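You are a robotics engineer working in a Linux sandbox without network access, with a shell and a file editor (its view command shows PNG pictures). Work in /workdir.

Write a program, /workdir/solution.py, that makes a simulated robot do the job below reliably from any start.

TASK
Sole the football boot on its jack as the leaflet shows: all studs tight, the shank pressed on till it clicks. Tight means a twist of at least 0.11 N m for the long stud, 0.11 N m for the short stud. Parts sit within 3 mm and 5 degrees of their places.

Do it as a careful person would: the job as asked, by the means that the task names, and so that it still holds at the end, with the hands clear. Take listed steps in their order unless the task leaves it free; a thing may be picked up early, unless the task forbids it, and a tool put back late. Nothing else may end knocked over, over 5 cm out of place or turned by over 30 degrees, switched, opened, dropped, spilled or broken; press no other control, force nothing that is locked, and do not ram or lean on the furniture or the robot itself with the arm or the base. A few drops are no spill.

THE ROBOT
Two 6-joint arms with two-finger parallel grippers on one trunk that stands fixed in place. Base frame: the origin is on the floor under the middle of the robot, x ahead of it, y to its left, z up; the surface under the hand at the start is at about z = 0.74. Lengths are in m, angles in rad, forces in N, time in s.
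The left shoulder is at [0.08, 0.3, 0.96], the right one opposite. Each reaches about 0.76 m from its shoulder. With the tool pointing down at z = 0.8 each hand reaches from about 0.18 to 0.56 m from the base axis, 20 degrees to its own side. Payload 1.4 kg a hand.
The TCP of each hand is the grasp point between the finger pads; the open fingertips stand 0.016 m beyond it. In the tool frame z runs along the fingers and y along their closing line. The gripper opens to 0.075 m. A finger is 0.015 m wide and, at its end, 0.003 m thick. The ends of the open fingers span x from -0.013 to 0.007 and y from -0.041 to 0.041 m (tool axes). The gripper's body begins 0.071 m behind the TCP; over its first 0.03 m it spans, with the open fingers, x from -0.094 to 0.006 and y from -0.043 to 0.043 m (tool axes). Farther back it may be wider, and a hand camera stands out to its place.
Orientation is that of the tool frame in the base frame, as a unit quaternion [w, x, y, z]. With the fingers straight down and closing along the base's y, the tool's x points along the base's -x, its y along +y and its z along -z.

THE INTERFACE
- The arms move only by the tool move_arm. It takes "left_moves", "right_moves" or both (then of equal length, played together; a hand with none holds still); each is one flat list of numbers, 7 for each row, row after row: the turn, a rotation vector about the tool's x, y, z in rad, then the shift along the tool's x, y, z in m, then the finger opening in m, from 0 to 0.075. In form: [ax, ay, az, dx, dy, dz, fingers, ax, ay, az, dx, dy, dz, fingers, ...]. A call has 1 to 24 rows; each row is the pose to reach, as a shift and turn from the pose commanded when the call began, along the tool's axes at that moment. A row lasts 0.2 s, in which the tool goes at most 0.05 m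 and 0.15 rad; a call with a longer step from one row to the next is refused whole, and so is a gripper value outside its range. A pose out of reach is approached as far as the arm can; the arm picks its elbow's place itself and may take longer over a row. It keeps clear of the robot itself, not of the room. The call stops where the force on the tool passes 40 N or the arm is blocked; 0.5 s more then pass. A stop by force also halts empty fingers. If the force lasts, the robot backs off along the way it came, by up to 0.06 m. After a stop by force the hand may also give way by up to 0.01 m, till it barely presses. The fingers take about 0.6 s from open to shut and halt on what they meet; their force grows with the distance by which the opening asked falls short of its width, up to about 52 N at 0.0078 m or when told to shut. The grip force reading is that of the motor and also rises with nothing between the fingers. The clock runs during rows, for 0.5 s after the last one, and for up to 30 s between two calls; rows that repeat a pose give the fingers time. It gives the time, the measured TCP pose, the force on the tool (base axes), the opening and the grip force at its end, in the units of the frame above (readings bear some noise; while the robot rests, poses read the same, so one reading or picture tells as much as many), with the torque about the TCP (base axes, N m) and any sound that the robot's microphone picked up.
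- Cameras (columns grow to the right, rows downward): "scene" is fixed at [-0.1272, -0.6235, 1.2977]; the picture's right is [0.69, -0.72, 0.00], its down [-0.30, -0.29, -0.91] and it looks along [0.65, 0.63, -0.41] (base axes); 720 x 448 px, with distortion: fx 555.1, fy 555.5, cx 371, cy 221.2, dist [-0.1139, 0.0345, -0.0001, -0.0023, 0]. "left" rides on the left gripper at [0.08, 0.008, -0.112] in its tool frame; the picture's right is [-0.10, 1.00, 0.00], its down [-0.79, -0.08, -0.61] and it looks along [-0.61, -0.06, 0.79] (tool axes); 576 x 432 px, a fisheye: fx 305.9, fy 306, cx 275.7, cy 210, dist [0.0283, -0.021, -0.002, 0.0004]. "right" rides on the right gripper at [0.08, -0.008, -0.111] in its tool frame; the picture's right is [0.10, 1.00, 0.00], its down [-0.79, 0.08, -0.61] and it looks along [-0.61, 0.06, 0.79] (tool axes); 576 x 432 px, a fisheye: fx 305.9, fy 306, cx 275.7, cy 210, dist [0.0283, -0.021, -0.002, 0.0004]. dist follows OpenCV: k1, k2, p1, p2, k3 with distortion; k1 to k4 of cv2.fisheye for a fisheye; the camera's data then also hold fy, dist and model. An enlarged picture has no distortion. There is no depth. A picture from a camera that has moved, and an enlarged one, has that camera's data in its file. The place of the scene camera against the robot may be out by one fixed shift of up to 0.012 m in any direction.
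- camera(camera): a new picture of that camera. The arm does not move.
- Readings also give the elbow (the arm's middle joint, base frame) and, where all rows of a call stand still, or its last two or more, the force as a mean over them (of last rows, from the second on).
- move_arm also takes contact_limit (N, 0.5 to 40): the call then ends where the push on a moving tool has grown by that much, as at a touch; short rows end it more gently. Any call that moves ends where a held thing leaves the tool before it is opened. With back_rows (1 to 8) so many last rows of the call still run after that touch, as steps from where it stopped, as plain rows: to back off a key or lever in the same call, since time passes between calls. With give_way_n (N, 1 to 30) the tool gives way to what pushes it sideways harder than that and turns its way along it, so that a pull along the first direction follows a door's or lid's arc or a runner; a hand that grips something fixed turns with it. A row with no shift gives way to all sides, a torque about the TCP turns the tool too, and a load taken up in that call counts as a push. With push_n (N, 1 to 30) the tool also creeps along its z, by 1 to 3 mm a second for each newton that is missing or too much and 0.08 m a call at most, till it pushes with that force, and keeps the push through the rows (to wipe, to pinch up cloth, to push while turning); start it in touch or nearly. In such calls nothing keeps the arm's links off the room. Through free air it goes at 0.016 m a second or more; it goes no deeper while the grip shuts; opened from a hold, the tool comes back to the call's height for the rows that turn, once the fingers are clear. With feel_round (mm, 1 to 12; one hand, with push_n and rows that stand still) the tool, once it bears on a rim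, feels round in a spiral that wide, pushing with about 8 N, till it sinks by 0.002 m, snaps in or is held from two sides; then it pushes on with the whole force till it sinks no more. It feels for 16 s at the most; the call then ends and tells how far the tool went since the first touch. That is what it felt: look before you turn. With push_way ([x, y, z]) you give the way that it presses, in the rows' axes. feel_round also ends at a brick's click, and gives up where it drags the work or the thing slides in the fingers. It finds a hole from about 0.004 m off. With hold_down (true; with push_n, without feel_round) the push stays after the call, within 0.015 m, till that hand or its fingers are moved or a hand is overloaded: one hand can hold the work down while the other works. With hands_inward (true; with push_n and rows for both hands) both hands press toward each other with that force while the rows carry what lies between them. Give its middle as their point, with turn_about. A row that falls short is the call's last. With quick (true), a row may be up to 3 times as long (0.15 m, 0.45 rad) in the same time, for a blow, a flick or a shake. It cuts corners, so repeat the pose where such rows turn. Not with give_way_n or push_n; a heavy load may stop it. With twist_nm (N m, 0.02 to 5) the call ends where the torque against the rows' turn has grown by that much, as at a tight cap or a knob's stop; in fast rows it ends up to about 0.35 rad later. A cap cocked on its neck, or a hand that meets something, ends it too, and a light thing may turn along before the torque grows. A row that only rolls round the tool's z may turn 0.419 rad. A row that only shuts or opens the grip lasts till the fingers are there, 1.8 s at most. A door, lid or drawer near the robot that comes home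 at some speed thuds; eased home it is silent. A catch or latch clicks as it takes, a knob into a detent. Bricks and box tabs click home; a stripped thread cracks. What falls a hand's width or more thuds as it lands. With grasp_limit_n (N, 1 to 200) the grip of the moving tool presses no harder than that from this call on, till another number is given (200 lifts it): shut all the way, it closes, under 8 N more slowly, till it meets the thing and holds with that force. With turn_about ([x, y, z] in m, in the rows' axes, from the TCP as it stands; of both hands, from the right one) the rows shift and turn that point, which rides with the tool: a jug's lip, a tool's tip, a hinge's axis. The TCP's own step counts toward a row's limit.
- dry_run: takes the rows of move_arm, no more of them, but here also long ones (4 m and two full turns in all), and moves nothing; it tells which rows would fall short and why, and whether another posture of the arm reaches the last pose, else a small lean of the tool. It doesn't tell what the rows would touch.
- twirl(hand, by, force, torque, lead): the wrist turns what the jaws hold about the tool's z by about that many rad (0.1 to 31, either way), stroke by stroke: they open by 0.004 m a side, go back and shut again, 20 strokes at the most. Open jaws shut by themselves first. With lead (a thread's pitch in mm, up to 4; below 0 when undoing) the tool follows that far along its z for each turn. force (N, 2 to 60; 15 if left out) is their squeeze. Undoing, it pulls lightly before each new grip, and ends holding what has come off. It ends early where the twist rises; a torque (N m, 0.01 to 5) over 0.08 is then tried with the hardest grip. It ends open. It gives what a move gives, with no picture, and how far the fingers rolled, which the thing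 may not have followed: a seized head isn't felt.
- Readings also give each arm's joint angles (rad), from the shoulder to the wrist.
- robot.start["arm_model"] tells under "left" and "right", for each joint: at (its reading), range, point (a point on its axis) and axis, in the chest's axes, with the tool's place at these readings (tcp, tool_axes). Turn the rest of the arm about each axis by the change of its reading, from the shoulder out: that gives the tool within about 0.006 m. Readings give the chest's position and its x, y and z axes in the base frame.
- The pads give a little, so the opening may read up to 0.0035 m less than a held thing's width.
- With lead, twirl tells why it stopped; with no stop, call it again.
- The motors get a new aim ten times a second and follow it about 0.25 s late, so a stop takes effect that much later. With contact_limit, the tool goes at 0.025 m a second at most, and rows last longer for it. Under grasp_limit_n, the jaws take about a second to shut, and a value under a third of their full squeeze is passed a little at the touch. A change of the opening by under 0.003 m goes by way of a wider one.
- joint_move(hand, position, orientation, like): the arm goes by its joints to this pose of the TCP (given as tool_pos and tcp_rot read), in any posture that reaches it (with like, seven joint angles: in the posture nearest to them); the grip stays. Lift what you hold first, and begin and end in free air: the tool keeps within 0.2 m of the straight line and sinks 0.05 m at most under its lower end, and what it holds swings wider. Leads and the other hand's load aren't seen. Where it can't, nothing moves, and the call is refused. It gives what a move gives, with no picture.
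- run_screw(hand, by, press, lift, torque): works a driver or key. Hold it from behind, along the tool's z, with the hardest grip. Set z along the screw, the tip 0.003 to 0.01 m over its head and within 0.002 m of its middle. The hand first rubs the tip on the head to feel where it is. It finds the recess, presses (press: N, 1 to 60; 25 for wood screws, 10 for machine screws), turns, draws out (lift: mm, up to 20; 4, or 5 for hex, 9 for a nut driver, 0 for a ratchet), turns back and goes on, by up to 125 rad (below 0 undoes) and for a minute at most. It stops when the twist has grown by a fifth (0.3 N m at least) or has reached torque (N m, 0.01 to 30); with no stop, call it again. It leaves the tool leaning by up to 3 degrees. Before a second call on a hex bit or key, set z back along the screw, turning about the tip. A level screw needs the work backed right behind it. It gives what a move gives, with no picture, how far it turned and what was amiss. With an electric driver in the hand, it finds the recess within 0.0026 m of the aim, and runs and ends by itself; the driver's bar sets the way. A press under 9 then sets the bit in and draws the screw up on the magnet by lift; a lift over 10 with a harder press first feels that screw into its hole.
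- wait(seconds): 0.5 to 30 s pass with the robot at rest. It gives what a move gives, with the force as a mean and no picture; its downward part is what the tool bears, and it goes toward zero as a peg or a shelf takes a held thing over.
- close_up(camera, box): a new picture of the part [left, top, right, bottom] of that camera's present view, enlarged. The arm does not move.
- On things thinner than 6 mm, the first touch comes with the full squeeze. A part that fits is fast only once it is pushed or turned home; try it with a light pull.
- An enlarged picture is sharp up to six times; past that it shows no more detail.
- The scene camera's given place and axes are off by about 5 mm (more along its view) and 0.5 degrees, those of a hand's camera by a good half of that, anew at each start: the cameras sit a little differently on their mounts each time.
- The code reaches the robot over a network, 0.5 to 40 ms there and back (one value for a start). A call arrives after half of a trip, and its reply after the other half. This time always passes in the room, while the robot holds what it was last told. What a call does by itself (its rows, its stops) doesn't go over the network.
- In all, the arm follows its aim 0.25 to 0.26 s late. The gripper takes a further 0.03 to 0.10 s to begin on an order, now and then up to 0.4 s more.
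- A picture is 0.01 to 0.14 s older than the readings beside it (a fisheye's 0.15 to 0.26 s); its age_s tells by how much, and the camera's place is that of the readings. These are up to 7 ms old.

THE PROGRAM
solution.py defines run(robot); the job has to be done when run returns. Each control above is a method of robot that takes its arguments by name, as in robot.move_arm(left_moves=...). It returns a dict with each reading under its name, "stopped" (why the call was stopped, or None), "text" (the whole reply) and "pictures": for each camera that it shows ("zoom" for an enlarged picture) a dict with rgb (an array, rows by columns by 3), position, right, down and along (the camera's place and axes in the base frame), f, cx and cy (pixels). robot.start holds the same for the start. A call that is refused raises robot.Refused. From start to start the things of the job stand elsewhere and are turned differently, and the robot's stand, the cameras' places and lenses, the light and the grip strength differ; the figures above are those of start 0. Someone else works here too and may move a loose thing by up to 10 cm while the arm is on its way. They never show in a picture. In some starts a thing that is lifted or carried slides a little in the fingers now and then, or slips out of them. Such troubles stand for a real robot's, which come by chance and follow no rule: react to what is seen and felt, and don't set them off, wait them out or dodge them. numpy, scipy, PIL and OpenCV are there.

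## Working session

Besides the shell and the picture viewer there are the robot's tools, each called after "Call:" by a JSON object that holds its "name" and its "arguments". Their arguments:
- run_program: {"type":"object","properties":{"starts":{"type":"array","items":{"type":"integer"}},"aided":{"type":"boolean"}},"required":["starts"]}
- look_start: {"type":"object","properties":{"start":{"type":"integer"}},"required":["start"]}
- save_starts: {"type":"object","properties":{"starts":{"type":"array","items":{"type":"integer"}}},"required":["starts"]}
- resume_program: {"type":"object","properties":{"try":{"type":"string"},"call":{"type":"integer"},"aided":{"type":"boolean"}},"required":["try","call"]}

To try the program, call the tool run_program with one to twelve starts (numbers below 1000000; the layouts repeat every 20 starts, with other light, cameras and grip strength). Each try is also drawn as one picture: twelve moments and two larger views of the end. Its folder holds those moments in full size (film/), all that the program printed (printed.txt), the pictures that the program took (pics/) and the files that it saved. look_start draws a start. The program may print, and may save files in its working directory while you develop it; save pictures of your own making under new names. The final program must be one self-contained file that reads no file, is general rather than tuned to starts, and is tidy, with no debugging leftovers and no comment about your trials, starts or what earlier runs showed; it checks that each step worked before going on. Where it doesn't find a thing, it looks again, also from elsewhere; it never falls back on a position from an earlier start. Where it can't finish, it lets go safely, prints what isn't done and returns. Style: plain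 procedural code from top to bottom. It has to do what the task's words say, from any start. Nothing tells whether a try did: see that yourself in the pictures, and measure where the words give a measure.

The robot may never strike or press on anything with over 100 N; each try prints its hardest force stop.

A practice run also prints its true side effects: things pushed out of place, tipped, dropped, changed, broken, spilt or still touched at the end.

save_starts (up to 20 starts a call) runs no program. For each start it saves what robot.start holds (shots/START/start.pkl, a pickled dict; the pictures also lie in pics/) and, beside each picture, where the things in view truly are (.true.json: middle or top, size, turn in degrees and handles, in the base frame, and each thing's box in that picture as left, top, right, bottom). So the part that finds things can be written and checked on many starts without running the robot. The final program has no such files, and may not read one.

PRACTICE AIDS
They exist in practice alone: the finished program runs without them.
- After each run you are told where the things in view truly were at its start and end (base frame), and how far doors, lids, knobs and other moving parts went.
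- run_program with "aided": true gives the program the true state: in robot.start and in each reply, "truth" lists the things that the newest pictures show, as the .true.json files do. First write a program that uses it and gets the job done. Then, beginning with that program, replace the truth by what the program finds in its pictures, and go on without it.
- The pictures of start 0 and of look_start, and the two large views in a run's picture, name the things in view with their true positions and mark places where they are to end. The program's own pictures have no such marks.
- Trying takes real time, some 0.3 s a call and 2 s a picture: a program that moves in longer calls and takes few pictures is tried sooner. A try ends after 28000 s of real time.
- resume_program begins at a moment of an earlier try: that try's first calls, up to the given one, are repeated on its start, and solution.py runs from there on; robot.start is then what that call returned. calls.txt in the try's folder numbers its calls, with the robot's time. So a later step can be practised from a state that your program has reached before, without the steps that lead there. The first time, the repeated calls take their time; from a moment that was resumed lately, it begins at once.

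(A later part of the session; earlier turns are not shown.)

```bash
cd /workdir && cat build.sh && wc -l src/*.py && cat src/a_core.py src/b_cam.py
```

```text
#!/bin/bash
cat src/[a-y]_*.py src/z_dev.py "$@" > solution.py
  286 src/a_core.py
  373 src/b_cam.py
   38 src/c_boot.py
   77 src/d_plate.py
   65 src/e_holder.py
   31 src/f_stud.py
   25 src/g_shank.py
  143 src/h_way.py
   93 src/i_plate.py
  266 src/j_stud.py
  161 src/k_shank.py
   62 src/m_run.py
   41 src/z_dev.py
 1661 total
import re
from itertools import product

import numpy as np
import cv2
from scipy import ndimage as ndi
from scipy.interpolate import CubicSpline
from scipy.spatial.transform import Rotation

HANDS = ("left", "right")
OTHER = {"left": "right", "right": "left"}
SIDE = {"left": 1, "right": -1}
JOINTS = [0, 1, 3, 4, 5, 6]          # the third entry of the readings is no joint
OPEN = 0.075
S = {}                               # robot, newest readings, commands, calibration


class Failed(Exception):
    """A step that could not be done."""


class Slipped(Failed):
    """A carried thing has left the fingers."""


# ---------------------------------------------------------------- poses

def rot(v):
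    return cv2.Rodrigues(np.asarray(v, float))[0]


def rotvec(R):
    return Rotation.from_matrix(R).as_rotvec()


def frame(R=np.eye(3), t=(0, 0, 0)):
    T = np.eye(4)
    T[:3, :3], T[:3, 3] = R, t
    return T


def shift(x=0.0, y=0.0, z=0.0):
    return frame(t=(x, y, z))


def spin(degrees):
    return frame(rot([0, 0, np.radians(degrees)]))


def inv(T):
    return frame(T[:3, :3].T, -T[:3, :3].T @ T[:3, 3])


def apply(T, X):
    return np.asarray(X, float) @ T[:3, :3].T + T[:3, 3]


def unit(v):
    return v / np.maximum(np.linalg.norm(v, axis=-1, keepdims=True), 1e-12)


def heading(T):
    return np.degrees(np.arctan2(T[1, 0], T[0, 0]))


def gap(A, B):
    """Shift and turn that lead from pose A to pose B, in the outer axes."""
    return np.r_[B[:3, 3] - A[:3, 3], rotvec(B[:3, :3] @ A[:3, :3].T)]


def nudge(T, d):
    return frame(rot(d[3:]) @ T[:3, :3], T[:3, 3] + d[:3])


def upright(W, X):
    """Frame at the point X of a thing, with the thing's up and the base's heading."""
    return W @ shift(*X) @ spin(-heading(W))


def leaning(yaw, lean):
    """Tool axes with the fingers down, leaning forward (degrees) towards the heading yaw."""
    return spin(yaw) @ frame(rot([0, -np.radians(lean), 0]) @ np.diag([-1.0, 1.0, -1.0]))


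def tool_at(point, yaw, lean):
    return shift(*point) @ leaning(yaw, lean)


CORNER = np.array([0.006, 0, 0.0157])     # the lowest point of the leaning fingers, in the tool's axes
CAMERA = np.array([0.08, 0, -0.1115])


def corner_at(point, yaw, lean):
    return tool_at(point, yaw, lean) @ shift(*-CORNER)


def viewing(point, yaw, elevation, distance):
    """Tool pose whose camera sees the point from this side and height, clear of the fingers."""
    away = spin(yaw)[:3, :3] @ rot([0, np.radians(elevation), 0]) @ [-distance, 0, 0]
    return tool_at(np.asarray(point) + away, yaw, 70 - elevation) @ shift(*-CAMERA)


# ---------------------------------------------------------------- arm model

def forward(hand, q):
    """Tool pose and Jacobian at these six joint angles."""
    m = S["arm"][hand]
    R, t, axes, points = np.eye(3), np.zeros(3), [], []
    for angle, i in zip(q, JOINTS):
        a, p = np.array(m["axis"][i]), np.array(m["point"][i])
        axes.append(R @ a)
        points.append(R @ p + t)
        turn = rot(a * (angle - m["at"][i]))
        t, R = t + R @ (p - turn @ p), R @ turn
    tcp = R @ m["tcp"] + t
    C = S["chest"][:3, :3]
    J = np.c_[np.cross(axes, tcp - np.array(points)) @ C.T, np.array(axes) @ C.T].T
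    return S["chest"] @ frame(R @ np.array(m["tool_axes"]).T, tcp), J


def solve(hand, T, q=None):
    """Joint angles for a pose, and the least room left to a joint's end (below 0: out of reach)."""
    m = S["arm"][hand]
    low, high = np.array(m["range"])[JOINTS].T
    low[2] = 0.35                    # keeps the elbow bent
    if q is None:
        q = np.array(m["at"])[JOINTS]
        x, y, _ = apply(inv(S["chest"]), T[:3, 3]) - m["point"][0]
        q[0] = np.arctan2(y, x) * m["axis"][0][2]
    weight = np.array([1, 1, 1, 0.3, 0.3, 0.3])
    for _ in range(30):
        here, J = forward(hand, q)
        e, J = gap(here, T) * weight, J * weight[:, None]
        if np.linalg.norm(e) < 1e-4:
            return q, np.minimum(q - low, high - q).min()
        step = J.T @ np.linalg.solve(J @ J.T + 1e-4 * np.eye(6), e)
        q = np.clip(q + step * min(1, 0.4 / np.abs(step).max()), low, high)
    return q, -np.linalg.norm(e)


def room(hand, T):
    return solve(hand, T)[1]


def bearing(hand, point):
    """Heading in degrees from the hand's shoulder to a point."""
    x, y, _ = point - apply(S["chest"], S["arm"][hand]["point"][0])
    return np.degrees(np.arctan2(y, x))


# ---------------------------------------------------------------- readings and moves

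def tool(hand):
    w, x, y, z = S["read"][hand + "_tcp_rot"]
    return frame(Rotation.from_quat([x, y, z, w]).as_matrix(), S["read"][hand + "_tool_pos"])


def joints(hand):
    return np.array(S["read"][hand + "_joint angles"])[JOINTS]


def width(hand):
    return S["read"][hand + "_gripper_width"]


def begin(robot):
    start = robot.start
    S.update(robot=robot, read=start, arm=start["arm_model"], lens=start["pictures"], eye={}, boot={}, empty=list(range(6)))
    S["chest"] = frame(np.array(start["chest axes"]).T, start["chest position"])
    S["aim"] = {hand: tool(hand) for hand in HANDS}
    S["opening"] = {hand: min(width(hand), OPEN) for hand in HANDS}


def play(hand, poses, opening=None, **options):
    """Sends a row for each pose, with one finger opening or one for each. False if the robot ended the move early."""
    openings = np.broadcast_to(S["opening"][hand] if opening is None else opening, len(poses))
    for first in range(0, len(poses), 24):
        base, rows = inv(S["aim"][hand]), []
        for T, opening in zip(poses[first:first + 24], openings[first:]):
            D = base @ T
            rows += [*rotvec(D[:3, :3]), *D[:3, 3], opening]
        S["read"] = S["robot"].move_arm(**{hand + "_moves": [float(v) for v in rows]}, **options)
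        carrying = opening == 0 == S["opening"][hand]
        S["aim"][hand], S["opening"][hand] = T, opening
        trace(hand, options)  # DEV
        short = re.search(r"\(row (\d+):.*?short by ([\d.]+) m and ([\d.]+) rad", S["read"]["text"])
        if "commanded pose is now the measured one" in S["read"]["text"]:
            S["aim"][hand] = tool(hand)
        elif short:                  # the call has ended at that row, as near to it as the arm reaches
            T = poses[first + int(short[1]) - 1]
            d = gap(T, tool(hand))
            S["aim"][hand] = nudge(T, np.r_[unit(d[:3]) * float(short[2]), unit(d[3:]) * float(short[3])])
        if carrying and width(hand) < 0.004:
            raise Slipped(f"a part has slipped out of the {hand} hand")
        if short or S["read"]["stopped"]:
            return False
    return True


def line(A, B, step=0.035, turn=0.13):
    """Poses from A (left out) to B on a straight way."""
    d = gap(A, B)
    n = int(max(1, np.ceil(np.linalg.norm(d[:3]) / step), np.ceil(np.linalg.norm(d[3:]) / turn)))
    return [nudge(A, d * k / n) for k in range(1, n + 1)]


def go(hand, T, opening=None, step=0.035, rest=1, **options):
    return play(hand, line(S["aim"][hand], T, step) + [T] * rest, opening, **options)


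def lift(hand, height, step=0.01, rest=0):
    return go(hand, shift(z=height) @ S["aim"][hand], step=step, rest=rest)


def touch_down(hand, depth):
    """Goes slowly down until the tool is held up, by this much at most, and eases off."""
    lags = []
    for step in range(int(np.ceil(depth / 0.009))):
        if not lift(hand, -0.009, 0.003):
            return
        lags.append(gap(S["aim"][hand], tool(hand))[2])
        if step > 0 and lags[-1] - lags[-2] > 0.005:
            lift(hand, lags[-1] - min(lags[-3:]), 0.004)
            return


def fingers(hand, opening):
    play(hand, [S["aim"][hand]] * 2, opening)


def pause(seconds=0.5):
    S["read"] = S["robot"].wait(seconds=seconds)


SLACK = np.array([0.024, 0.024, 0.026, 0.026, 0.028, 0.028])     # rad: what takes up a joint's friction and play
RUN_UP = 0.016


def run_up(hand, T):
    """The step back from above T after which every joint turns as it does on the way down."""
    J = forward(hand, solve(hand, T, joints(hand))[0])[1]
    up = np.linalg.solve(J, [0, 0, RUN_UP, 0, 0, 0])
    back = J @ (np.sign(up) * np.maximum(np.abs(up), SLACK) - up)
    back[2] = max(back[2], 0)
    return back


def come_down(hand, T, back):
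    """Comes to the command T from above, by way of the step back, so that the joints' friction always acts alike."""
    way = [nudge(shift(z=RUN_UP * part) @ T, back * part ** 2) for part in (1, 0.8, 0.6, 0.4, 0.2, 0.07, 0, 0, 0, 0)]
    risen = S["aim"][hand].copy()
    risen[2, 3] = max(risen[2, 3], T[2, 3] + 0.7 * RUN_UP)
    first = line(S["aim"][hand], risen) if risen[2, 3] > S["aim"][hand][2, 3] else []
    return play(hand, first + line(risen, way[0]) + way[1:])


def corrected(hand, T):
    """The command that brings the reading to T, if the arm trails it as it does now."""
    return nudge(T, gap(tool(hand), S["aim"][hand]))


def steer(hand, target, within, above=0.0, tries=7):
    """Looks and corrects until the tool stands at target(), the pose that a new picture calls for.

    within is the miss that may remain, level and upright. The tool keeps this far above the pose
    until it is in line. Returns its step back, or None if it fails.
    """
    back = None
    for attempt in range(tries + 1):
        T = target()
        if T is None:
            return None
        miss = gap(tool(hand), T)
        print("   miss", np.round(miss * 1000, 1))  # DEV
        error = max(np.linalg.norm(miss[:2]) / within[0], abs(miss[2]) / within[1], np.linalg.norm(miss[3:]) / 0.03)
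        if back is None:
            back = run_up(hand, T)
        elif error < (1 if attempt < tries - 2 else 1.5):
            return back
        elif np.linalg.norm(miss[:2]) < 0.004:
            above = 0
        if attempt > 1 and np.linalg.norm(miss[:3]) < 0.004:
            T = nudge(tool(hand), 0.65 * miss)
        if attempt < tries and not come_down(hand, corrected(hand, shift(z=above) @ T), back):
            return None
    return None


# ---------------------------------------------------------------- cameras

def project(lens, X):
    """Pixels of points given in the camera's axes."""
    X = np.asarray(X, float)
    if lens.get("model") == "fisheye":
        r = np.maximum(np.linalg.norm(X[..., :2], axis=-1, keepdims=True), 1e-12)
        a, k = np.arctan2(r, X[..., 2:]), lens["dist"]
        x = X[..., :2] / r * a * np.polyval([k[3], k[2], k[1], k[0], 1], a * a)
    else:
        x = X[..., :2] / np.maximum(X[..., 2:], 1e-6)
    return x * [lens["f"], lens.get("fy", lens["f"])] + [lens["cx"], lens["cy"]] - 0.5


def rays(lens, uv):
    """Unit rays in the camera's axes through these pixels."""
    x = (np.asarray(uv, float) + 0.5 - [lens["cx"], lens["cy"]]) / [lens["f"], lens.get("fy", lens["f"])]
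    if lens.get("model") != "fisheye":
        return unit(np.concatenate([x, np.ones_like(x[..., :1])], -1))
    r, k = np.linalg.norm(x, axis=-1, keepdims=True), lens["dist"]
    a = r
    for _ in range(8):
        a = r / np.polyval([k[3], k[2], k[1], k[0], 1], a * a)
    return np.concatenate([unit(x) * np.sin(a), np.cos(a)], -1)


def stated_pose(picture):
    U, _, V = np.linalg.svd(np.array([picture["right"], picture["down"], picture["along"]]).T)
    return frame(U @ V, picture["position"])


LIGHT, YELLOW, WARM, RED = range(4)


def colour_layers(rgb):
    """The layers that edges are sought in."""
    r, g, b = cv2.split(rgb.astype(np.float32))
    layers = [0.3 * r + 0.59 * g + 0.11 * b, np.maximum(np.minimum(r, g) - b, 0), 150 * (r - b) / (r + 12), r - np.maximum(g, b)]
    return [cv2.GaussianBlur(layer, (0, 0), 0.7) for layer in layers]


def develop(picture, hand):
    """Adds the poses of the tool and its camera, the finger opening and the colour layers."""
    picture = dict(picture, tool=tool(hand), T=tool(hand) @ S["eye"][hand], width=width(hand), layers=colour_layers(picture["rgb"]))
    keep(dict(picture, camera=hand))  # DEV
    return picture


def look(hand):
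    return develop(S["robot"].camera(camera=hand)["pictures"][hand], hand)


def zoom(hand, point, radius):
    """Enlarged picture of the hand's camera round a point."""
    lens = S["lens"][hand]
    X = apply(inv(tool(hand) @ S["eye"][hand]), point)
    half = np.clip(lens["f"] * radius / np.linalg.norm(X), 40, 150)
    u, v = np.clip(project(lens, X), half, np.array(lens["rgb"].shape[1::-1]) - half)
    box = [int(round(a)) for a in (u - half, v - half, u + half, v + half)]
    return develop(S["robot"].close_up(camera=hand, box=box)["pictures"]["zoom"], hand)


def pixels(picture, X):
    return project(picture, apply(inv(picture["T"]), X))


def sample(layer, uv):
    return ndi.map_coordinates(layer, [uv[..., 1], uv[..., 0]], order=1, mode="nearest")


def on_level(picture, uv, z):
    """Points at height z that are seen at these pixels."""
    d, eye = rays(picture, uv) @ picture["T"][:3, :3].T, picture["T"][:3, 3]
    return eye + d * ((z - eye[2]) / np.minimum(d[..., 2:], -1e-3))


# ---------------------------------------------------------------- fitting outlines to pictures
# An outline is an array with one row for each edge point: place (3), tangent (3), outward
# direction (3), colour layer, and the sign of that layer's outward change (0: either).

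def outline(X, tangent, outward, layer, sign):
    n = len(X)
    return np.c_[X, unit(np.broadcast_to(tangent, (n, 3))), np.broadcast_to(outward, (n, 3)),
                 np.full(n, layer), np.full(n, sign)]


def segment(a, b, n, outward, layer, sign):
    a, b = np.array(a, float), np.array(b, float)
    return outline(np.linspace(a, b, n), b - a, np.array(outward, float), layer, sign)


def arc(centre, radius, towards, span, layer, sign, n=9):
    """The part of a level circle that lies within span degrees of a direction."""
    a = np.arctan2(towards[1], towards[0]) + np.radians(np.linspace(-span, span, n))
    u = np.c_[np.cos(a), np.sin(a), 0 * a]
    return outline(centre + radius * u, np.cross([0, 0, 1], u), u, layer, sign)


def silhouette(centre, profile, eye, layer, sign, n=24):
    """Outline of an upright, convex turned body; the profile lists (radius, height)."""
    profile = np.asarray(profile)
    view = unit(centre + np.array([0, 0, profile[:, 1].mean()]) - eye)
    across = unit(np.cross(view, [0, 0, 1]))
    a = (np.arange(n)[:, None] + 0.5) * 2 * np.pi / n
    out = np.cos(a) * across + np.sin(a) * np.cross(view, across)
    k = (np.linalg.norm(out[:, :2], axis=1)[:, None] * profile[:, 0] + out[:, 2:] * profile[:, 1]).argmax(1)
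    X = centre + np.c_[unit(out[:, :2]) * profile[k, :1], profile[k, 1]]
    return outline(X, np.cross(view, out), out, layer, sign)


def moved(T, O):
    return np.c_[apply(T, O[:, :3]), O[:, 3:6] @ T[:3, :3].T, O[:, 6:9] @ T[:3, :3].T, O[:, 9:]]


def drawn(picture, O):
    """Pixels and outward pixel normals of an outline given in the base frame."""
    at = pixels(picture, O[:, :3])
    t = unit(pixels(picture, O[:, :3] + 1e-4 * O[:, 3:6]) - at)
    n = np.c_[t[:, 1], -t[:, 0]]
    side = (n * (pixels(picture, O[:, :3] + 1e-4 * O[:, 6:9]) - at)).sum(1)
    return at, n * np.where(side < 0, -1, 1)[:, None]


def find_edges(picture, O, reach, hidden=None):
    """For each point: whether it is in view, whether an edge lies within reach pixels, that edge, its normal."""
    at, n = drawn(picture, O)
    offsets = np.arange(-reach - 1, reach + 1.01, 0.5)
    uv = at[:, None] + n[:, None] * offsets[:, None]
    rows, columns = picture["rgb"].shape[:2]
    in_view = ((uv > 1) & (uv < [columns - 2, rows - 2])).all((1, 2))
    in_view &= apply(inv(picture["T"]), O[:, :3])[:, 2] > 0.01
    if hidden is not None:
        in_view &= sample(hidden, at) == 0
    profile = np.zeros(uv.shape[:2])
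    for layer in set(O[:, 9]):
        profile[O[:, 9] == layer] = sample(picture["layers"][int(layer)], uv[O[:, 9] == layer])
    slope = profile[:, 2:] - profile[:, :-2]
    slope = np.where(O[:, 10:] == 0, np.abs(slope), slope * O[:, 10:])
    peak = (slope[:, 1:-1] >= slope[:, 2:]) & (slope[:, 1:-1] > slope[:, :-2])
    score = peak * slope[:, 1:-1] * np.exp(-0.5 * (offsets[2:-2] / reach) ** 2)
    i, j = np.arange(len(O)), score.argmax(1)
    a, b, c = slope[i, j], slope[i, j + 1], slope[i, j + 2]
    d = offsets[j + 2] + 0.25 * np.clip((a - c) / np.minimum(a - 2 * b + c, -1e-6), -2, 2)
    return in_view, in_view & (score.max(1) > 2), at + n * d[:, None], n


def adjust(found, W, start, slack, tolerance):
    """Least-squares pose from (picture, points, pixels, normals); tolerance is in fisheye pixels."""
    prior = np.diag(1 / np.array(slack) ** 2)
    for _ in range(4):
        rows, misses = [], []
        for picture, X, edge, n in found:
            scale = np.sqrt(picture["f"] / 300)
            at = pixels(picture, apply(W, X))
            g = np.stack([((pixels(picture, apply(W, X + e)) - at) * n).sum(1) * 1e5 for e in np.eye(3) * 1e-5], 1)
            rows.append(np.c_[g, np.cross(X, g)] / scale)
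            misses.append(((edge - at) * n).sum(1) / scale)
        A, miss = np.vstack(rows), np.concatenate(misses)
        weighted = A.T / (1 + (miss / tolerance) ** 2)
        H = weighted @ A + prior
        W = W @ nudge(np.eye(4), np.linalg.solve(H, weighted @ miss - prior @ gap(np.eye(4), inv(start) @ W)))
    return W, miss, np.linalg.inv(H)


FREE = (0.02, 0.02, 0.02, 0.1, 0.1, 0.1)
LEVEL = (0.02, 0.02, 0.02, 0.05, 0.05, 0.1)
NEAR = (0.004, 0.004, 0.004, 0.015, 0.015, 0.015)


def fit(pictures, W, model, reaches=(6, 4, 3, 2, 2), slack=FREE, hide=None):
    """Moves the pose W until the outline model(eye) lies on the pictures' edges.

    slack is how far W may be off, along and about its own axes. Returns the pose, the share of
    the visible points that found their edge, and the pose's covariance in its own axes.
    """
    start = W
    hidden = [hide(p) if hide else None for p in pictures]
    for reach in reaches:
        found, seen = [], 0
        for picture, mask in zip(pictures, hidden):
            O = model(apply(inv(W), picture["T"][:3, 3]))
            in_view, ok, edge, n = find_edges(picture, moved(W, O), np.ceil(reach * np.sqrt(picture["f"] / 300)), mask)
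            found.append((picture, O[ok, :3], edge[ok], n[ok]))
            seen += in_view.sum()
        W, miss, spread = adjust(found, W, start, slack, 0.25 * reach)
    return W, (np.abs(miss) < 1).sum() / max(seen, 12), spread


def contrast(picture, O, steps, side, hide=None):
    """How well an outline lies on edges after each of these pixel steps; side is half an edge's breadth."""
    at, n = drawn(picture, O)
    seen = ((at > 0) & (at < picture["rgb"].shape[1::-1])).all(1)
    if hide:
        seen &= sample(hide(picture), at) == 0
    score = np.zeros(len(steps))
    for layer in set(O[seen, 9]):
        k = seen & (O[:, 9] == layer)
        image, uv = picture["layers"][int(layer)], at[k] + steps[:, None]
        rise = sample(image, uv + side * n[k]) - sample(image, uv - side * n[k])
        score += np.tanh(np.where(O[k, 10] == 0, np.abs(rise), rise * O[k, 10]) / 25).sum(1)
    return score


def slide(picture, W, model, span, hide=None):
    """Shifts W across the line of sight, by up to span fisheye pixels, to where its outline has most contrast."""
    O = moved(W, model(apply(inv(W), picture["T"][:3, 3])))
    grid = np.linspace(-span, span, 25) * picture["f"] / 300
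    steps = np.stack(np.meshgrid(grid, grid), -1).reshape(-1, 2)
    step = steps[contrast(picture, O, steps, max(1.5, grid[1] - grid[0]), hide).argmax()]
    middle = O[:, :3].mean(0)
    away = np.linalg.norm(middle - picture["T"][:3, 3])
    return shift(*apply(picture["T"], rays(picture, pixels(picture, middle) + step) * away) - middle) @ W


def seen_from(W, picture):
    """The picture with its camera's pose given in the frame W."""
    return dict(picture, T=inv(W) @ picture["T"], tool=inv(W) @ picture["tool"])


def fit_points(picture, W, X, uv, slack=FREE):
    """Moves the pose W until its points X are seen at the pixels uv."""
    found = [(picture, X, uv, np.tile(n, (len(X), 1))) for n in np.eye(2)]
    return adjust(found, W, W, slack, 20)[0]


def match_pattern(points, pattern, within):
    """Pairs (pattern index, point index) of the best match of a flat pattern among points."""
    p, m = points[:, 0] + 1j * points[:, 1], pattern[:, 0] + 1j * pattern[:, 1]
    (i, j), (a, b) = np.nonzero(~np.eye(len(p), dtype=bool)), np.triu_indices(len(m), 1)
    factor = (p[j] - p[i])[:, None] / (m[b] - m[a])
    pair, side = np.nonzero(np.abs(np.abs(factor) - 1) < 0.15)
    if not len(pair):
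        return np.zeros((2, 0), int)
    placed = p[i[pair], None] + factor[pair, side, None] * (m - m[a[side], None])
    distance = np.abs(placed[:, :, None] - p)
    best = distance[np.minimum(distance.min(2), within).sum(1).argmin()]
    near = np.nonzero(best.min(1) < within)[0]
    return np.array([near, best.argmin(1)[near]])


# ---------------------------------------------------------------- the fingers in their own camera

def finger_outline(opening):
    one = np.vstack([segment((0.006, 0.0027, 0.0135), (0.006, 0.00545, -0.002), 10, (0, 1, 0), LIGHT, 1),
                     segment((0.00535, 0.0014, 0.0155), (0.00535, 0.0026, 0.0155), 5, (1, 0, 0), LIGHT, 1),
                     segment((0.004, 0.0003, 0.016), (-0.002, 0.0003, 0.016), 5, (0, -1, 0), LIGHT, 1),
                     segment((-0.005, -0.00055, 0.012), (-0.022, -0.00065, -0.01), 10, (0, -1, 0), LIGHT, 1)])
    one[:, 1] += opening / 2
    return np.vstack([one, one * [1, -1, 1, 1, -1, 1, 1, -1, 1, 1, 1]])


def see_fingers(picture):
    """Shift of the open fingers against their stated place in the camera, and how well they were seen."""
    O = finger_outline(picture["width"])
    steps = np.stack(np.meshgrid(np.arange(-20, 21), np.arange(-20, 21)), -1).reshape(-1, 1, 2)
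    light = np.log(picture["layers"][LIGHT] + 10)
    away = apply(picture["tool"], [0, 0, 0.016]) - picture["T"][:3, 3]
    guesses = []
    for depth in np.linspace(-0.015, 0.015, 11):
        W = shift(*unit(away) * depth) @ picture["tool"]
        at, n = drawn(picture, moved(W, O))
        rise = sample(light, at + steps + 1.5 * n) - sample(light, at + steps - 1.5 * n)
        score = np.clip(rise, -0.25, 0.25).sum(1)
        across = picture["T"][:3, :2] @ steps[score.argmax(), 0] * np.linalg.norm(away) / picture["f"]
        guesses.append((score.max(), shift(*across) @ W))
    guess = max(guesses, key=lambda g: g[0])[1]
    W, share, _ = fit([picture], guess, lambda eye: O, (4, 3, 2, 2), (0.01, 0.01, 0.01, 1e-5, 1e-5, 1e-5))
    return (inv(picture["tool"]) @ W)[:3, 3], share


def paint(mask, picture, X, margin):
    """Marks the convex hull of some points in a mask."""
    uv = cv2.convexHull(np.clip(pixels(picture, X), -4000, 4000).round().astype(np.int32))
    cv2.fillConvexPoly(mask, uv, 1)
    cv2.polylines(mask, [uv], True, 1, int(2 * margin * np.sqrt(picture["f"] / 300)))


FINGER = [[(0.006, 0, 0.016), (0.006, 0.003, 0.016), (-0.003, 0, 0.016), (0.006, 0.0065, -0.006),
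           (0.006, -0.0005, -0.006), (-0.02, -0.0005, -0.006)],
          [(0.006, 0.0065, -0.006), (0.006, 0, -0.006), (-0.02, -0.0005, -0.006), (0.006, 0.016, -0.04),
           (0.006, 0, -0.04), (-0.046, 0, -0.04), (0.006, 0.021, -0.062), (-0.062, 0, -0.062)]]


def hand_mask(picture):
    """Pixels that the camera's own hand covers."""
    mask = np.zeros(picture["rgb"].shape[:2], np.uint8)
    for side, part in product((-1, 1), FINGER):
        X = (np.array(part) + [0, picture["width"] / 2, 0]) * [1, side, 1]
        paint(mask, picture, apply(picture["tool"], X), 3)
    body = [(x, y, z) for x, z in ((-0.09, -0.058), (0.0, -0.062), (0.012, -0.085), (0.0, -0.13))
            for y in np.linspace(-0.055, 0.055, 5)]
    paint(mask, picture, apply(picture["tool"], body), 3)
    return mask


def track(picture, W, model, span=24, slack=FREE, hide=hand_mask, rough=None):
    """Pose of a thing that is expected near W, and the share of its outline that was found.

    rough is the part of the outline that shows from afar and is not mistaken for its neighbour; it is fitted first.
    """
    rough = rough or model
    slid, fits = slide(picture, W, rough, span, hide), []
    for start, reaches in ((slid, (9, 6, 4, 3, 2)), (slid, (24, 16, 10, 6, 4, 3, 2)), (W, (36, 24, 16, 10, 6, 4, 3, 2))):
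        X, rough_share, _ = fit([picture], start, rough, reaches, slack, hide)
        X, share, _ = fit([picture], X, model, (3, 2, 2), slack, hide)
        fits.append((X, (share + rough_share) / 2))
        if fits[-1][1] > 0.88:
            break
    return max(fits, key=lambda f: f[1])


def plan_view(picture, level, centre, half, step):
    """The picture as seen from above on a level square: colours, which of them are known, and their places."""
    grid = np.arange(-half, half, step)
    X = np.dstack([*np.meshgrid(centre[0] + grid, centre[1] + grid), np.full((len(grid),) * 2, level)])
    u, v = cv2.split(pixels(picture, X).astype(np.float32))
    clear = (hand_mask(picture) == 0) & (picture["rgb"].max(2) > 3)
    known = cv2.remap(clear.astype(np.uint8), u, v, cv2.INTER_NEAREST) > 0
    known &= apply(inv(picture["T"]), X)[..., 2] > 0.02
    return cv2.remap(picture["rgb"], u, v, cv2.INTER_LINEAR), known, X


def find_shape(picture, coloured, polygon, level, step, centre=None, half=0.4):
    """Level pose at which a flat shape best covers its colour, and a score of up to 1."""
    if centre is None:
        centre = apply(picture["T"], [0, 0, 0.15])
    rgb, known, X = plan_view(picture, level, centre, half, step)
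    evidence = (np.where(coloured(rgb), 1, -1) * known).astype(np.float32)
    n = int(np.linalg.norm(polygon, axis=1).max() / step) + 5
    best = (-1, np.eye(4))
    for yaw in range(0, 360, 4):
        inside = np.zeros((2 * n + 1, 2 * n + 1), np.float32)
        cv2.fillPoly(inside, [np.round(16 * (apply(spin(yaw), polygon)[:, :2] / step + n)).astype(np.int32)], 1, shift=4)
        border = cv2.dilate(inside, cv2.getStructuringElement(cv2.MORPH_ELLIPSE, (9, 9))) - inside
        scores = cv2.filter2D(evidence, -1, inside / inside.sum() - border / border.sum(), borderType=cv2.BORDER_CONSTANT)
        _, score, _, (column, row) = cv2.minMaxLoc(scores)
        if score / 2 > best[0]:
            best = (score / 2, shift(*X[row, column]) @ spin(yaw))
    return best[1], best[0]


def locate(picture, coloured, polygon, model, level, step, least=0.6):
    """Pose of a flat thing that lies anywhere near this height, or None."""
    best = (least, None)
    for z in (0, -0.014, 0.014):
        W, score = find_shape(picture, coloured, polygon, level + z, step)
        if score > 0.3:
            W, share, spread = fit([picture], W, model, (14, 10, 7, 5, 3, 2, 2), LEVEL, hand_mask)
            if VERB[0] or z == 0: print(" locate", model.__name__, ypr(W), round(score, 2), round(share, 2), np.sqrt(np.diag(spread)[:3].max()))  # DEV
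            if share > best[0] and np.diag(spread)[:3].max() < 0.004 ** 2:
                best = (share, W)
        if best[0] > 0.93:
            break
    return best[1]


def calibrate(hand):
    """Finds where the hand's camera truly sits against the open fingers; they need a plain ground behind them."""
    best, start = (0, np.zeros(3)), S["aim"][hand]
    S["eye"][hand] = inv(tool(hand)) @ stated_pose(S["robot"].camera(camera=hand)["pictures"][hand])
    for x, y in ((0, 0), (-0.05, 0.06), (-0.08, -0.05), (-0.1, 0.13), (0, 0.13)):
        if x or y:
            go(hand, shift(x, y * SIDE[hand], 0.03) @ start, OPEN, rest=3)
        offset, share = see_fingers(look(hand))
        print("fingers", hand, np.round(offset * 1000, 1), share)  # DEV
        best = max(best, (share, offset), key=lambda b: b[0])
        if share > 0.86:
            break
    if best[0] < 0.7:
        raise Failed(f"the {hand} camera does not see its fingers")
    S["eye"][hand] = shift(*-best[1]) @ S["eye"][hand]
```

```bash
cd /workdir && cat src/c_boot.py src/d_plate.py src/e_holder.py src/f_stud.py
```

```text
# ---------------------------------------------------------------- the boot and its plate
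# Both share one frame: x from heel to toe, z up, the origin amid the plate's upper face.

SOCKETS = np.array([[-97.9, 23.35, 0], [-97.9, -16.4, 0], [33.75, 30.05, 0], [33.75, -24.9, 0],
                    [89.55, 21.0, 0], [89.55, -26.8, 0]]) * 1e-3
SOCKET_PROFILE = np.array([[5.7, -5.7], [5.7, -1.9], [5.3, -0.9], [4.3, -0.5]]) * 1e-3
UP = np.array([0, 0, 1.0])


def socket_outline(eye):
    return np.vstack([part for c in SOCKETS for part in
                      (silhouette(c, SOCKET_PROFILE, eye, YELLOW, -1), arc(c - 0.0006 * UP, 0.00275, eye - c, 170, LIGHT, 1, 18))])


def placed(X, Y):
    """Level pose that brings the points X near the points Y."""
    turn = np.angle(np.vdot((X - X.mean(0)) @ [1, 1j, 0], (Y - Y.mean(0)) @ [1, 1j, 0]), deg=True)
    return shift(*Y.mean(0)) @ spin(turn) @ shift(*-X.mean(0))


def find_sockets(picture, level):
    """Pose of the bare boot from its brass sockets, or None."""
    brass = picture["layers"][YELLOW] > np.maximum(12, 0.24 * picture["rgb"][..., 0])
    _, _, stats, centres = cv2.connectedComponentsWithStats(brass.astype(np.uint8))
    size = 0.0114 * picture["f"] / np.linalg.norm(on_level(picture, centres, level) - picture["T"][:3, 3], axis=1)
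    extent = stats[:, 2:4].max(1) / size
    centres = centres[(extent > 0.5) & (extent < 1.8) & (stats[:, 4] > 0.12 * size ** 2) & (size > 6)][:30]
    for z in level + np.array([0, -0.012, 0.012, -0.024, 0.024]):
        points = on_level(picture, centres, z)
        which, blob = match_pattern(points, SOCKETS, 0.009)
        if len(which) >= 5:
            W = fit_points(picture, placed(SOCKETS[which], points[blob]), SOCKETS[which] - 0.0025 * UP, centres[blob])
            W, share, _ = fit([picture], W, socket_outline, (3, 2, 2), hide=hand_mask)
            if share > 0.4:
                return W
    return None


PLATE_EDGE = np.array([
    (-139.6, 2.8), (-135.8, -11.0), (-125.7, -20.8), (-112.8, -25.6), (-99.4, -27.7), (-86.0, -28.0),
    (-72.5, -26.8), (-59.3, -24.5), (-46.2, -21.6), (-33.0, -19.5), (-20.0, -20.0), (-7.4, -23.5),
    (4.5, -28.9), (16.4, -35.0), (29.1, -40.1), (42.6, -42.6), (56.1, -43.8), (69.4, -45.0),
    (83.1, -44.4), (96.5, -42.5), (109.7, -39.8), (122.6, -35.0), (133.3, -26.8), (138.9, -15.6),
    (139.0, -4.4), (135.1, 6.2), (128.3, 15.8), (118.9, 23.6), (107.8, 30.1), (96.0, 35.4),
    (83.7, 40.0), (71.4, 43.4), (58.6, 45.0), (45.1, 46.2), (32.2, 46.8), (19.2, 45.4),
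    (6.2, 42.7), (-7.0, 39.9), (-20.4, 37.9), (-33.8, 36.1), (-47.3, 35.2), (-60.8, 35.1),
    (-74.2, 35.2), (-87.5, 35.3), (-100.7, 34.6), (-113.9, 32.3), (-126.6, 27.2), (-136.3, 16.9)]) * 1e-3
STRIPES = np.array([(54.67, -36.8, 38.6), (61.65, -37.5, 38.0), (68.63, -38.1, 37.3),
                    (111.48, -32.3, 21.0), (118.45, -29.7, 16.3)]) * 1e-3       # x, and y of both ends
PEGS = np.array([[-51.0, 8.75, 0], [-9.0, 8.75, 0]]) * 1e-3


def ring(corners, n):
    """Points and outward directions along a smooth closed curve through these corners."""
    k = np.arange(len(corners) + 1)
    curve = CubicSpline(k, np.c_[corners, 0 * k[1:]][k % len(corners)], bc_type="periodic")
    at = np.arange(n) * len(corners) / n
    return curve(at), unit(np.cross(curve(at, 1), UP))


def slab(X, out, thickness, rounding, eye, layer, sign):
    """Outline of a flat thing: its upper edge, or the lower one where the side faces the eye."""
    tangent = np.cross(UP, out)
    normal = unit(np.cross(tangent, eye - X))
    normal *= np.sign((normal * out).sum(1))[:, None]
    depth = np.where(((eye - X) * out).sum(1) > 0, thickness - rounding, rounding)
    return outline(X - np.outer(depth, UP) + rounding * (normal - out), tangent, normal, layer, sign)


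def unhidden(O, eye, studs):
    """The part of an outline that is not behind the studs that stand at these places."""
    for c in studs:
        X, sight = O[:, :3] - c, eye - O[:, :3]
        part = -(X * sight)[:, :2].sum(1) / (sight[:, :2] ** 2).sum(1)
        nearest = X + part[:, None] * sight
        O = O[(part < 0.03) | (np.linalg.norm(nearest[:, :2], axis=1) > 0.0105) | (nearest[:, 2] > 0.021)]
    return O


PLATE_RING = ring(PLATE_EDGE, 160)
STRIPE_EDGES = np.vstack([part for x, low, high in STRIPES for s, end in ((-1, low), (1, high)) for part in (
    segment((x + s * 0.00118, low + 0.002, 1e-4), (x + s * 0.00118, high - 0.002, 1e-4), 10, (s, 0, 0), LIGHT, 1),
    segment((x - 0.0003, end, 1e-4), (x + 0.0003, end, 1e-4), 2, (0, s, 0), LIGHT, 1))])


def plate_rim(eye):
    return unhidden(slab(*PLATE_RING, 0.0058, 0.001, eye, YELLOW, -1), eye, np.delete(SOCKETS, S["empty"], 0))


def plate_outline(eye):
    holes = [arc(c - 0.0003 * UP, 0.0067, eye - c, 75, YELLOW, 1) for c in SOCKETS[S["empty"]]]
    return np.vstack([plate_rim(eye), unhidden(np.vstack([STRIPE_EDGES] + holes), eye, np.delete(SOCKETS, S["empty"], 0))])


def sole_outline(eye):
    """The plate on the boot, where the far sides of its holes show as well."""
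    holes = [arc(c - 0.0005 * UP, 0.00666, c - eye, 85, LIGHT, 1) for c in SOCKETS[S["empty"]]]
    return np.vstack([plate_outline(eye)] + holes)


def bore_outline(eye):
    """A socket that looks through the plate, about its own middle."""
    return np.vstack([arc(-0.00063 * UP, 0.00277, eye, 100, LIGHT, 1, 16), arc(-0.0008 * UP, 0.0053, -eye, 80, RED, -1, 16)])


def is_yellow(rgb):
    r, g, b = np.moveaxis(rgb.astype(float), -1, 0)
    return (np.minimum(r, g) - b > 0.4 * r + 4) & (g > 0.72 * r)


def find_plate(picture, level):
    """Pose of the plate near this height, or None."""
    return locate(picture, is_yellow, PLATE_RING[0], plate_outline, level, 0.004)


# ---------------------------------------------------------------- the stud holder
# Its frame lies amid the upper face, x along the long side.

def rounded(length, breadth, radius, n):
    """Points and outward directions round a rectangle with rounded corners."""
    X, out = [], []
    for k in range(4):
        turn = spin(90 * k)[:3, :3]
        a, b = np.array([length, breadth] if k % 2 == 0 else [breadth, length]) / 2 - radius
        side = np.linspace(-b, b, int(n * b / (length + breadth)) + 2)[1:-1]
        arc = np.linspace(0, np.pi / 2, int(2 * n * radius / (length + breadth)) + 2)[1:]
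        u = np.vstack([np.tile([1.0, 0, 0], (len(side), 1)), np.c_[np.cos(arc), np.sin(arc), 0 * arc]])
        centres = np.c_[np.full(len(u), a), np.r_[side, np.full(len(arc), b)], np.zeros(len(u))]
        X.append((centres + radius * u) @ turn.T)
        out.append(u @ turn.T)
    return np.vstack(X), np.vstack(out)


HOLDER_RING = rounded(0.15, 0.1, 0.004, 140)
HOLDER_THICK = 0.014
PLACES = np.array([(x, y, 0) for y in (-0.025, 0.025) for x in (-0.05, 0, 0.05)])


def holder_rim(eye):
    return slab(*HOLDER_RING, HOLDER_THICK, 0, eye, WARM, -1)


def stud_foot(c, colour, eye):
    across, sign = unit(np.cross(UP, eye - c)), -1 if colour == "red" else 1
    flanks = [segment(c + 0.0087 * out + 0.003 * UP, c + 0.0087 * out + 0.007 * UP, 5, out, WARM, sign) for out in (across, -across)]
    return np.vstack(flanks + [arc(c, 0.008, eye - c, 45, WARM, sign, 6)])


def holder_outline(eye):
    """The holder with its studs and its empty holes."""
    parts = [stud_foot(c, S["stock"][i], eye) if i in S["stock"] else arc(c, 0.003, eye - c, 165, LIGHT, 1, 12)
             for i, c in enumerate(PLACES)]
    return unhidden(np.vstack([holder_rim(eye)] + parts), eye, PLACES[list(S["stock"])])


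def is_wood(rgb):
    r, g, b = np.moveaxis(rgb.astype(float), -1, 0)
    return (r - b > 0.3 * r + 4) & (g > 0.5 * r) & (g < 0.85 * r)


def find_holder(picture, level):
    return locate(picture, is_wood, HOLDER_RING[0], holder_rim, level, 0.004, 0.7)


def studs_on(picture, H):
    """The colour of the stud at each taken place of the holder, or None if the hand hides a place."""
    patch = np.array(list(product((-0.003, 0, 0.003), (-0.003, 0, 0.003), (0.008, 0.011))))
    hidden, studs = hand_mask(picture).astype(float), {}
    for i, X in enumerate(PLACES):
        uv = pixels(picture, apply(H, X + patch))
        if sample(hidden, uv).mean() > 0.3 or not ((uv > 0) & (uv < hidden.shape[::-1])).all():
            return None
        rgb = np.stack([sample(c, uv) for c in cv2.split(picture["rgb"].astype(np.float32))], 1)
        if np.mean(rgb[:, 1] < 0.45 * rgb[:, 0]) > 0.5:
            studs[i] = "red"
        elif np.mean(rgb[:, 2] > 0.72 * rgb[:, 0]) > 0.4:
            studs[i] = "silver"
    return studs


# ---------------------------------------------------------------- the studs
# A stud's frame lies amid its seat, z along its axis; the threaded spigot hangs below.

SPIGOT = 0.006


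def find_spigot(picture):
    """The grey spigot before the yellow plate, in a picture whose camera is given in a socket's frame.

    Returns the level direction across the line of sight, its offset that way, its height, and how clear it is.
    """
    across = unit(np.cross(UP, picture["T"][:3, 3]))
    sides, heights = np.arange(-110, 111) * 1e-4, np.arange(-8, 17) * 2.5e-4
    uv = pixels(picture, sides[:, None] * across + heights[:, None, None] * UP)
    r, b = (sample(picture["rgb"][..., c].astype(float), uv) for c in (0, 2))
    warmth = np.clip((r - b) / (r + 8), 0.1, 0.65)
    inside, flank = ndi.uniform_filter(warmth, (6, 41)), ndi.uniform_filter(warmth, (6, 13))
    score = np.minimum(flank[:, 7:-69], flank[:, 69:-7]) - inside[:, 38:-38]
    row, column = np.unravel_index(score.argmax(), score.shape)
    return across[:2], sides[column + 38], heights[row], score.max()


def spigot_place(pictures):
    """Level offset and height of the spigot's visible part against the socket's bore, or None."""
    across, sides, heights, scores = map(np.array, zip(*map(find_spigot, pictures)))
    print("  spigot", np.round(sides * 1000, 1), np.round(heights * 1000, 1), np.round(scores, 2))  # DEV
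    if scores.min() < 0.12:
        return None
    return np.r_[np.linalg.lstsq(across, sides, rcond=None)[0], heights.mean()]
```

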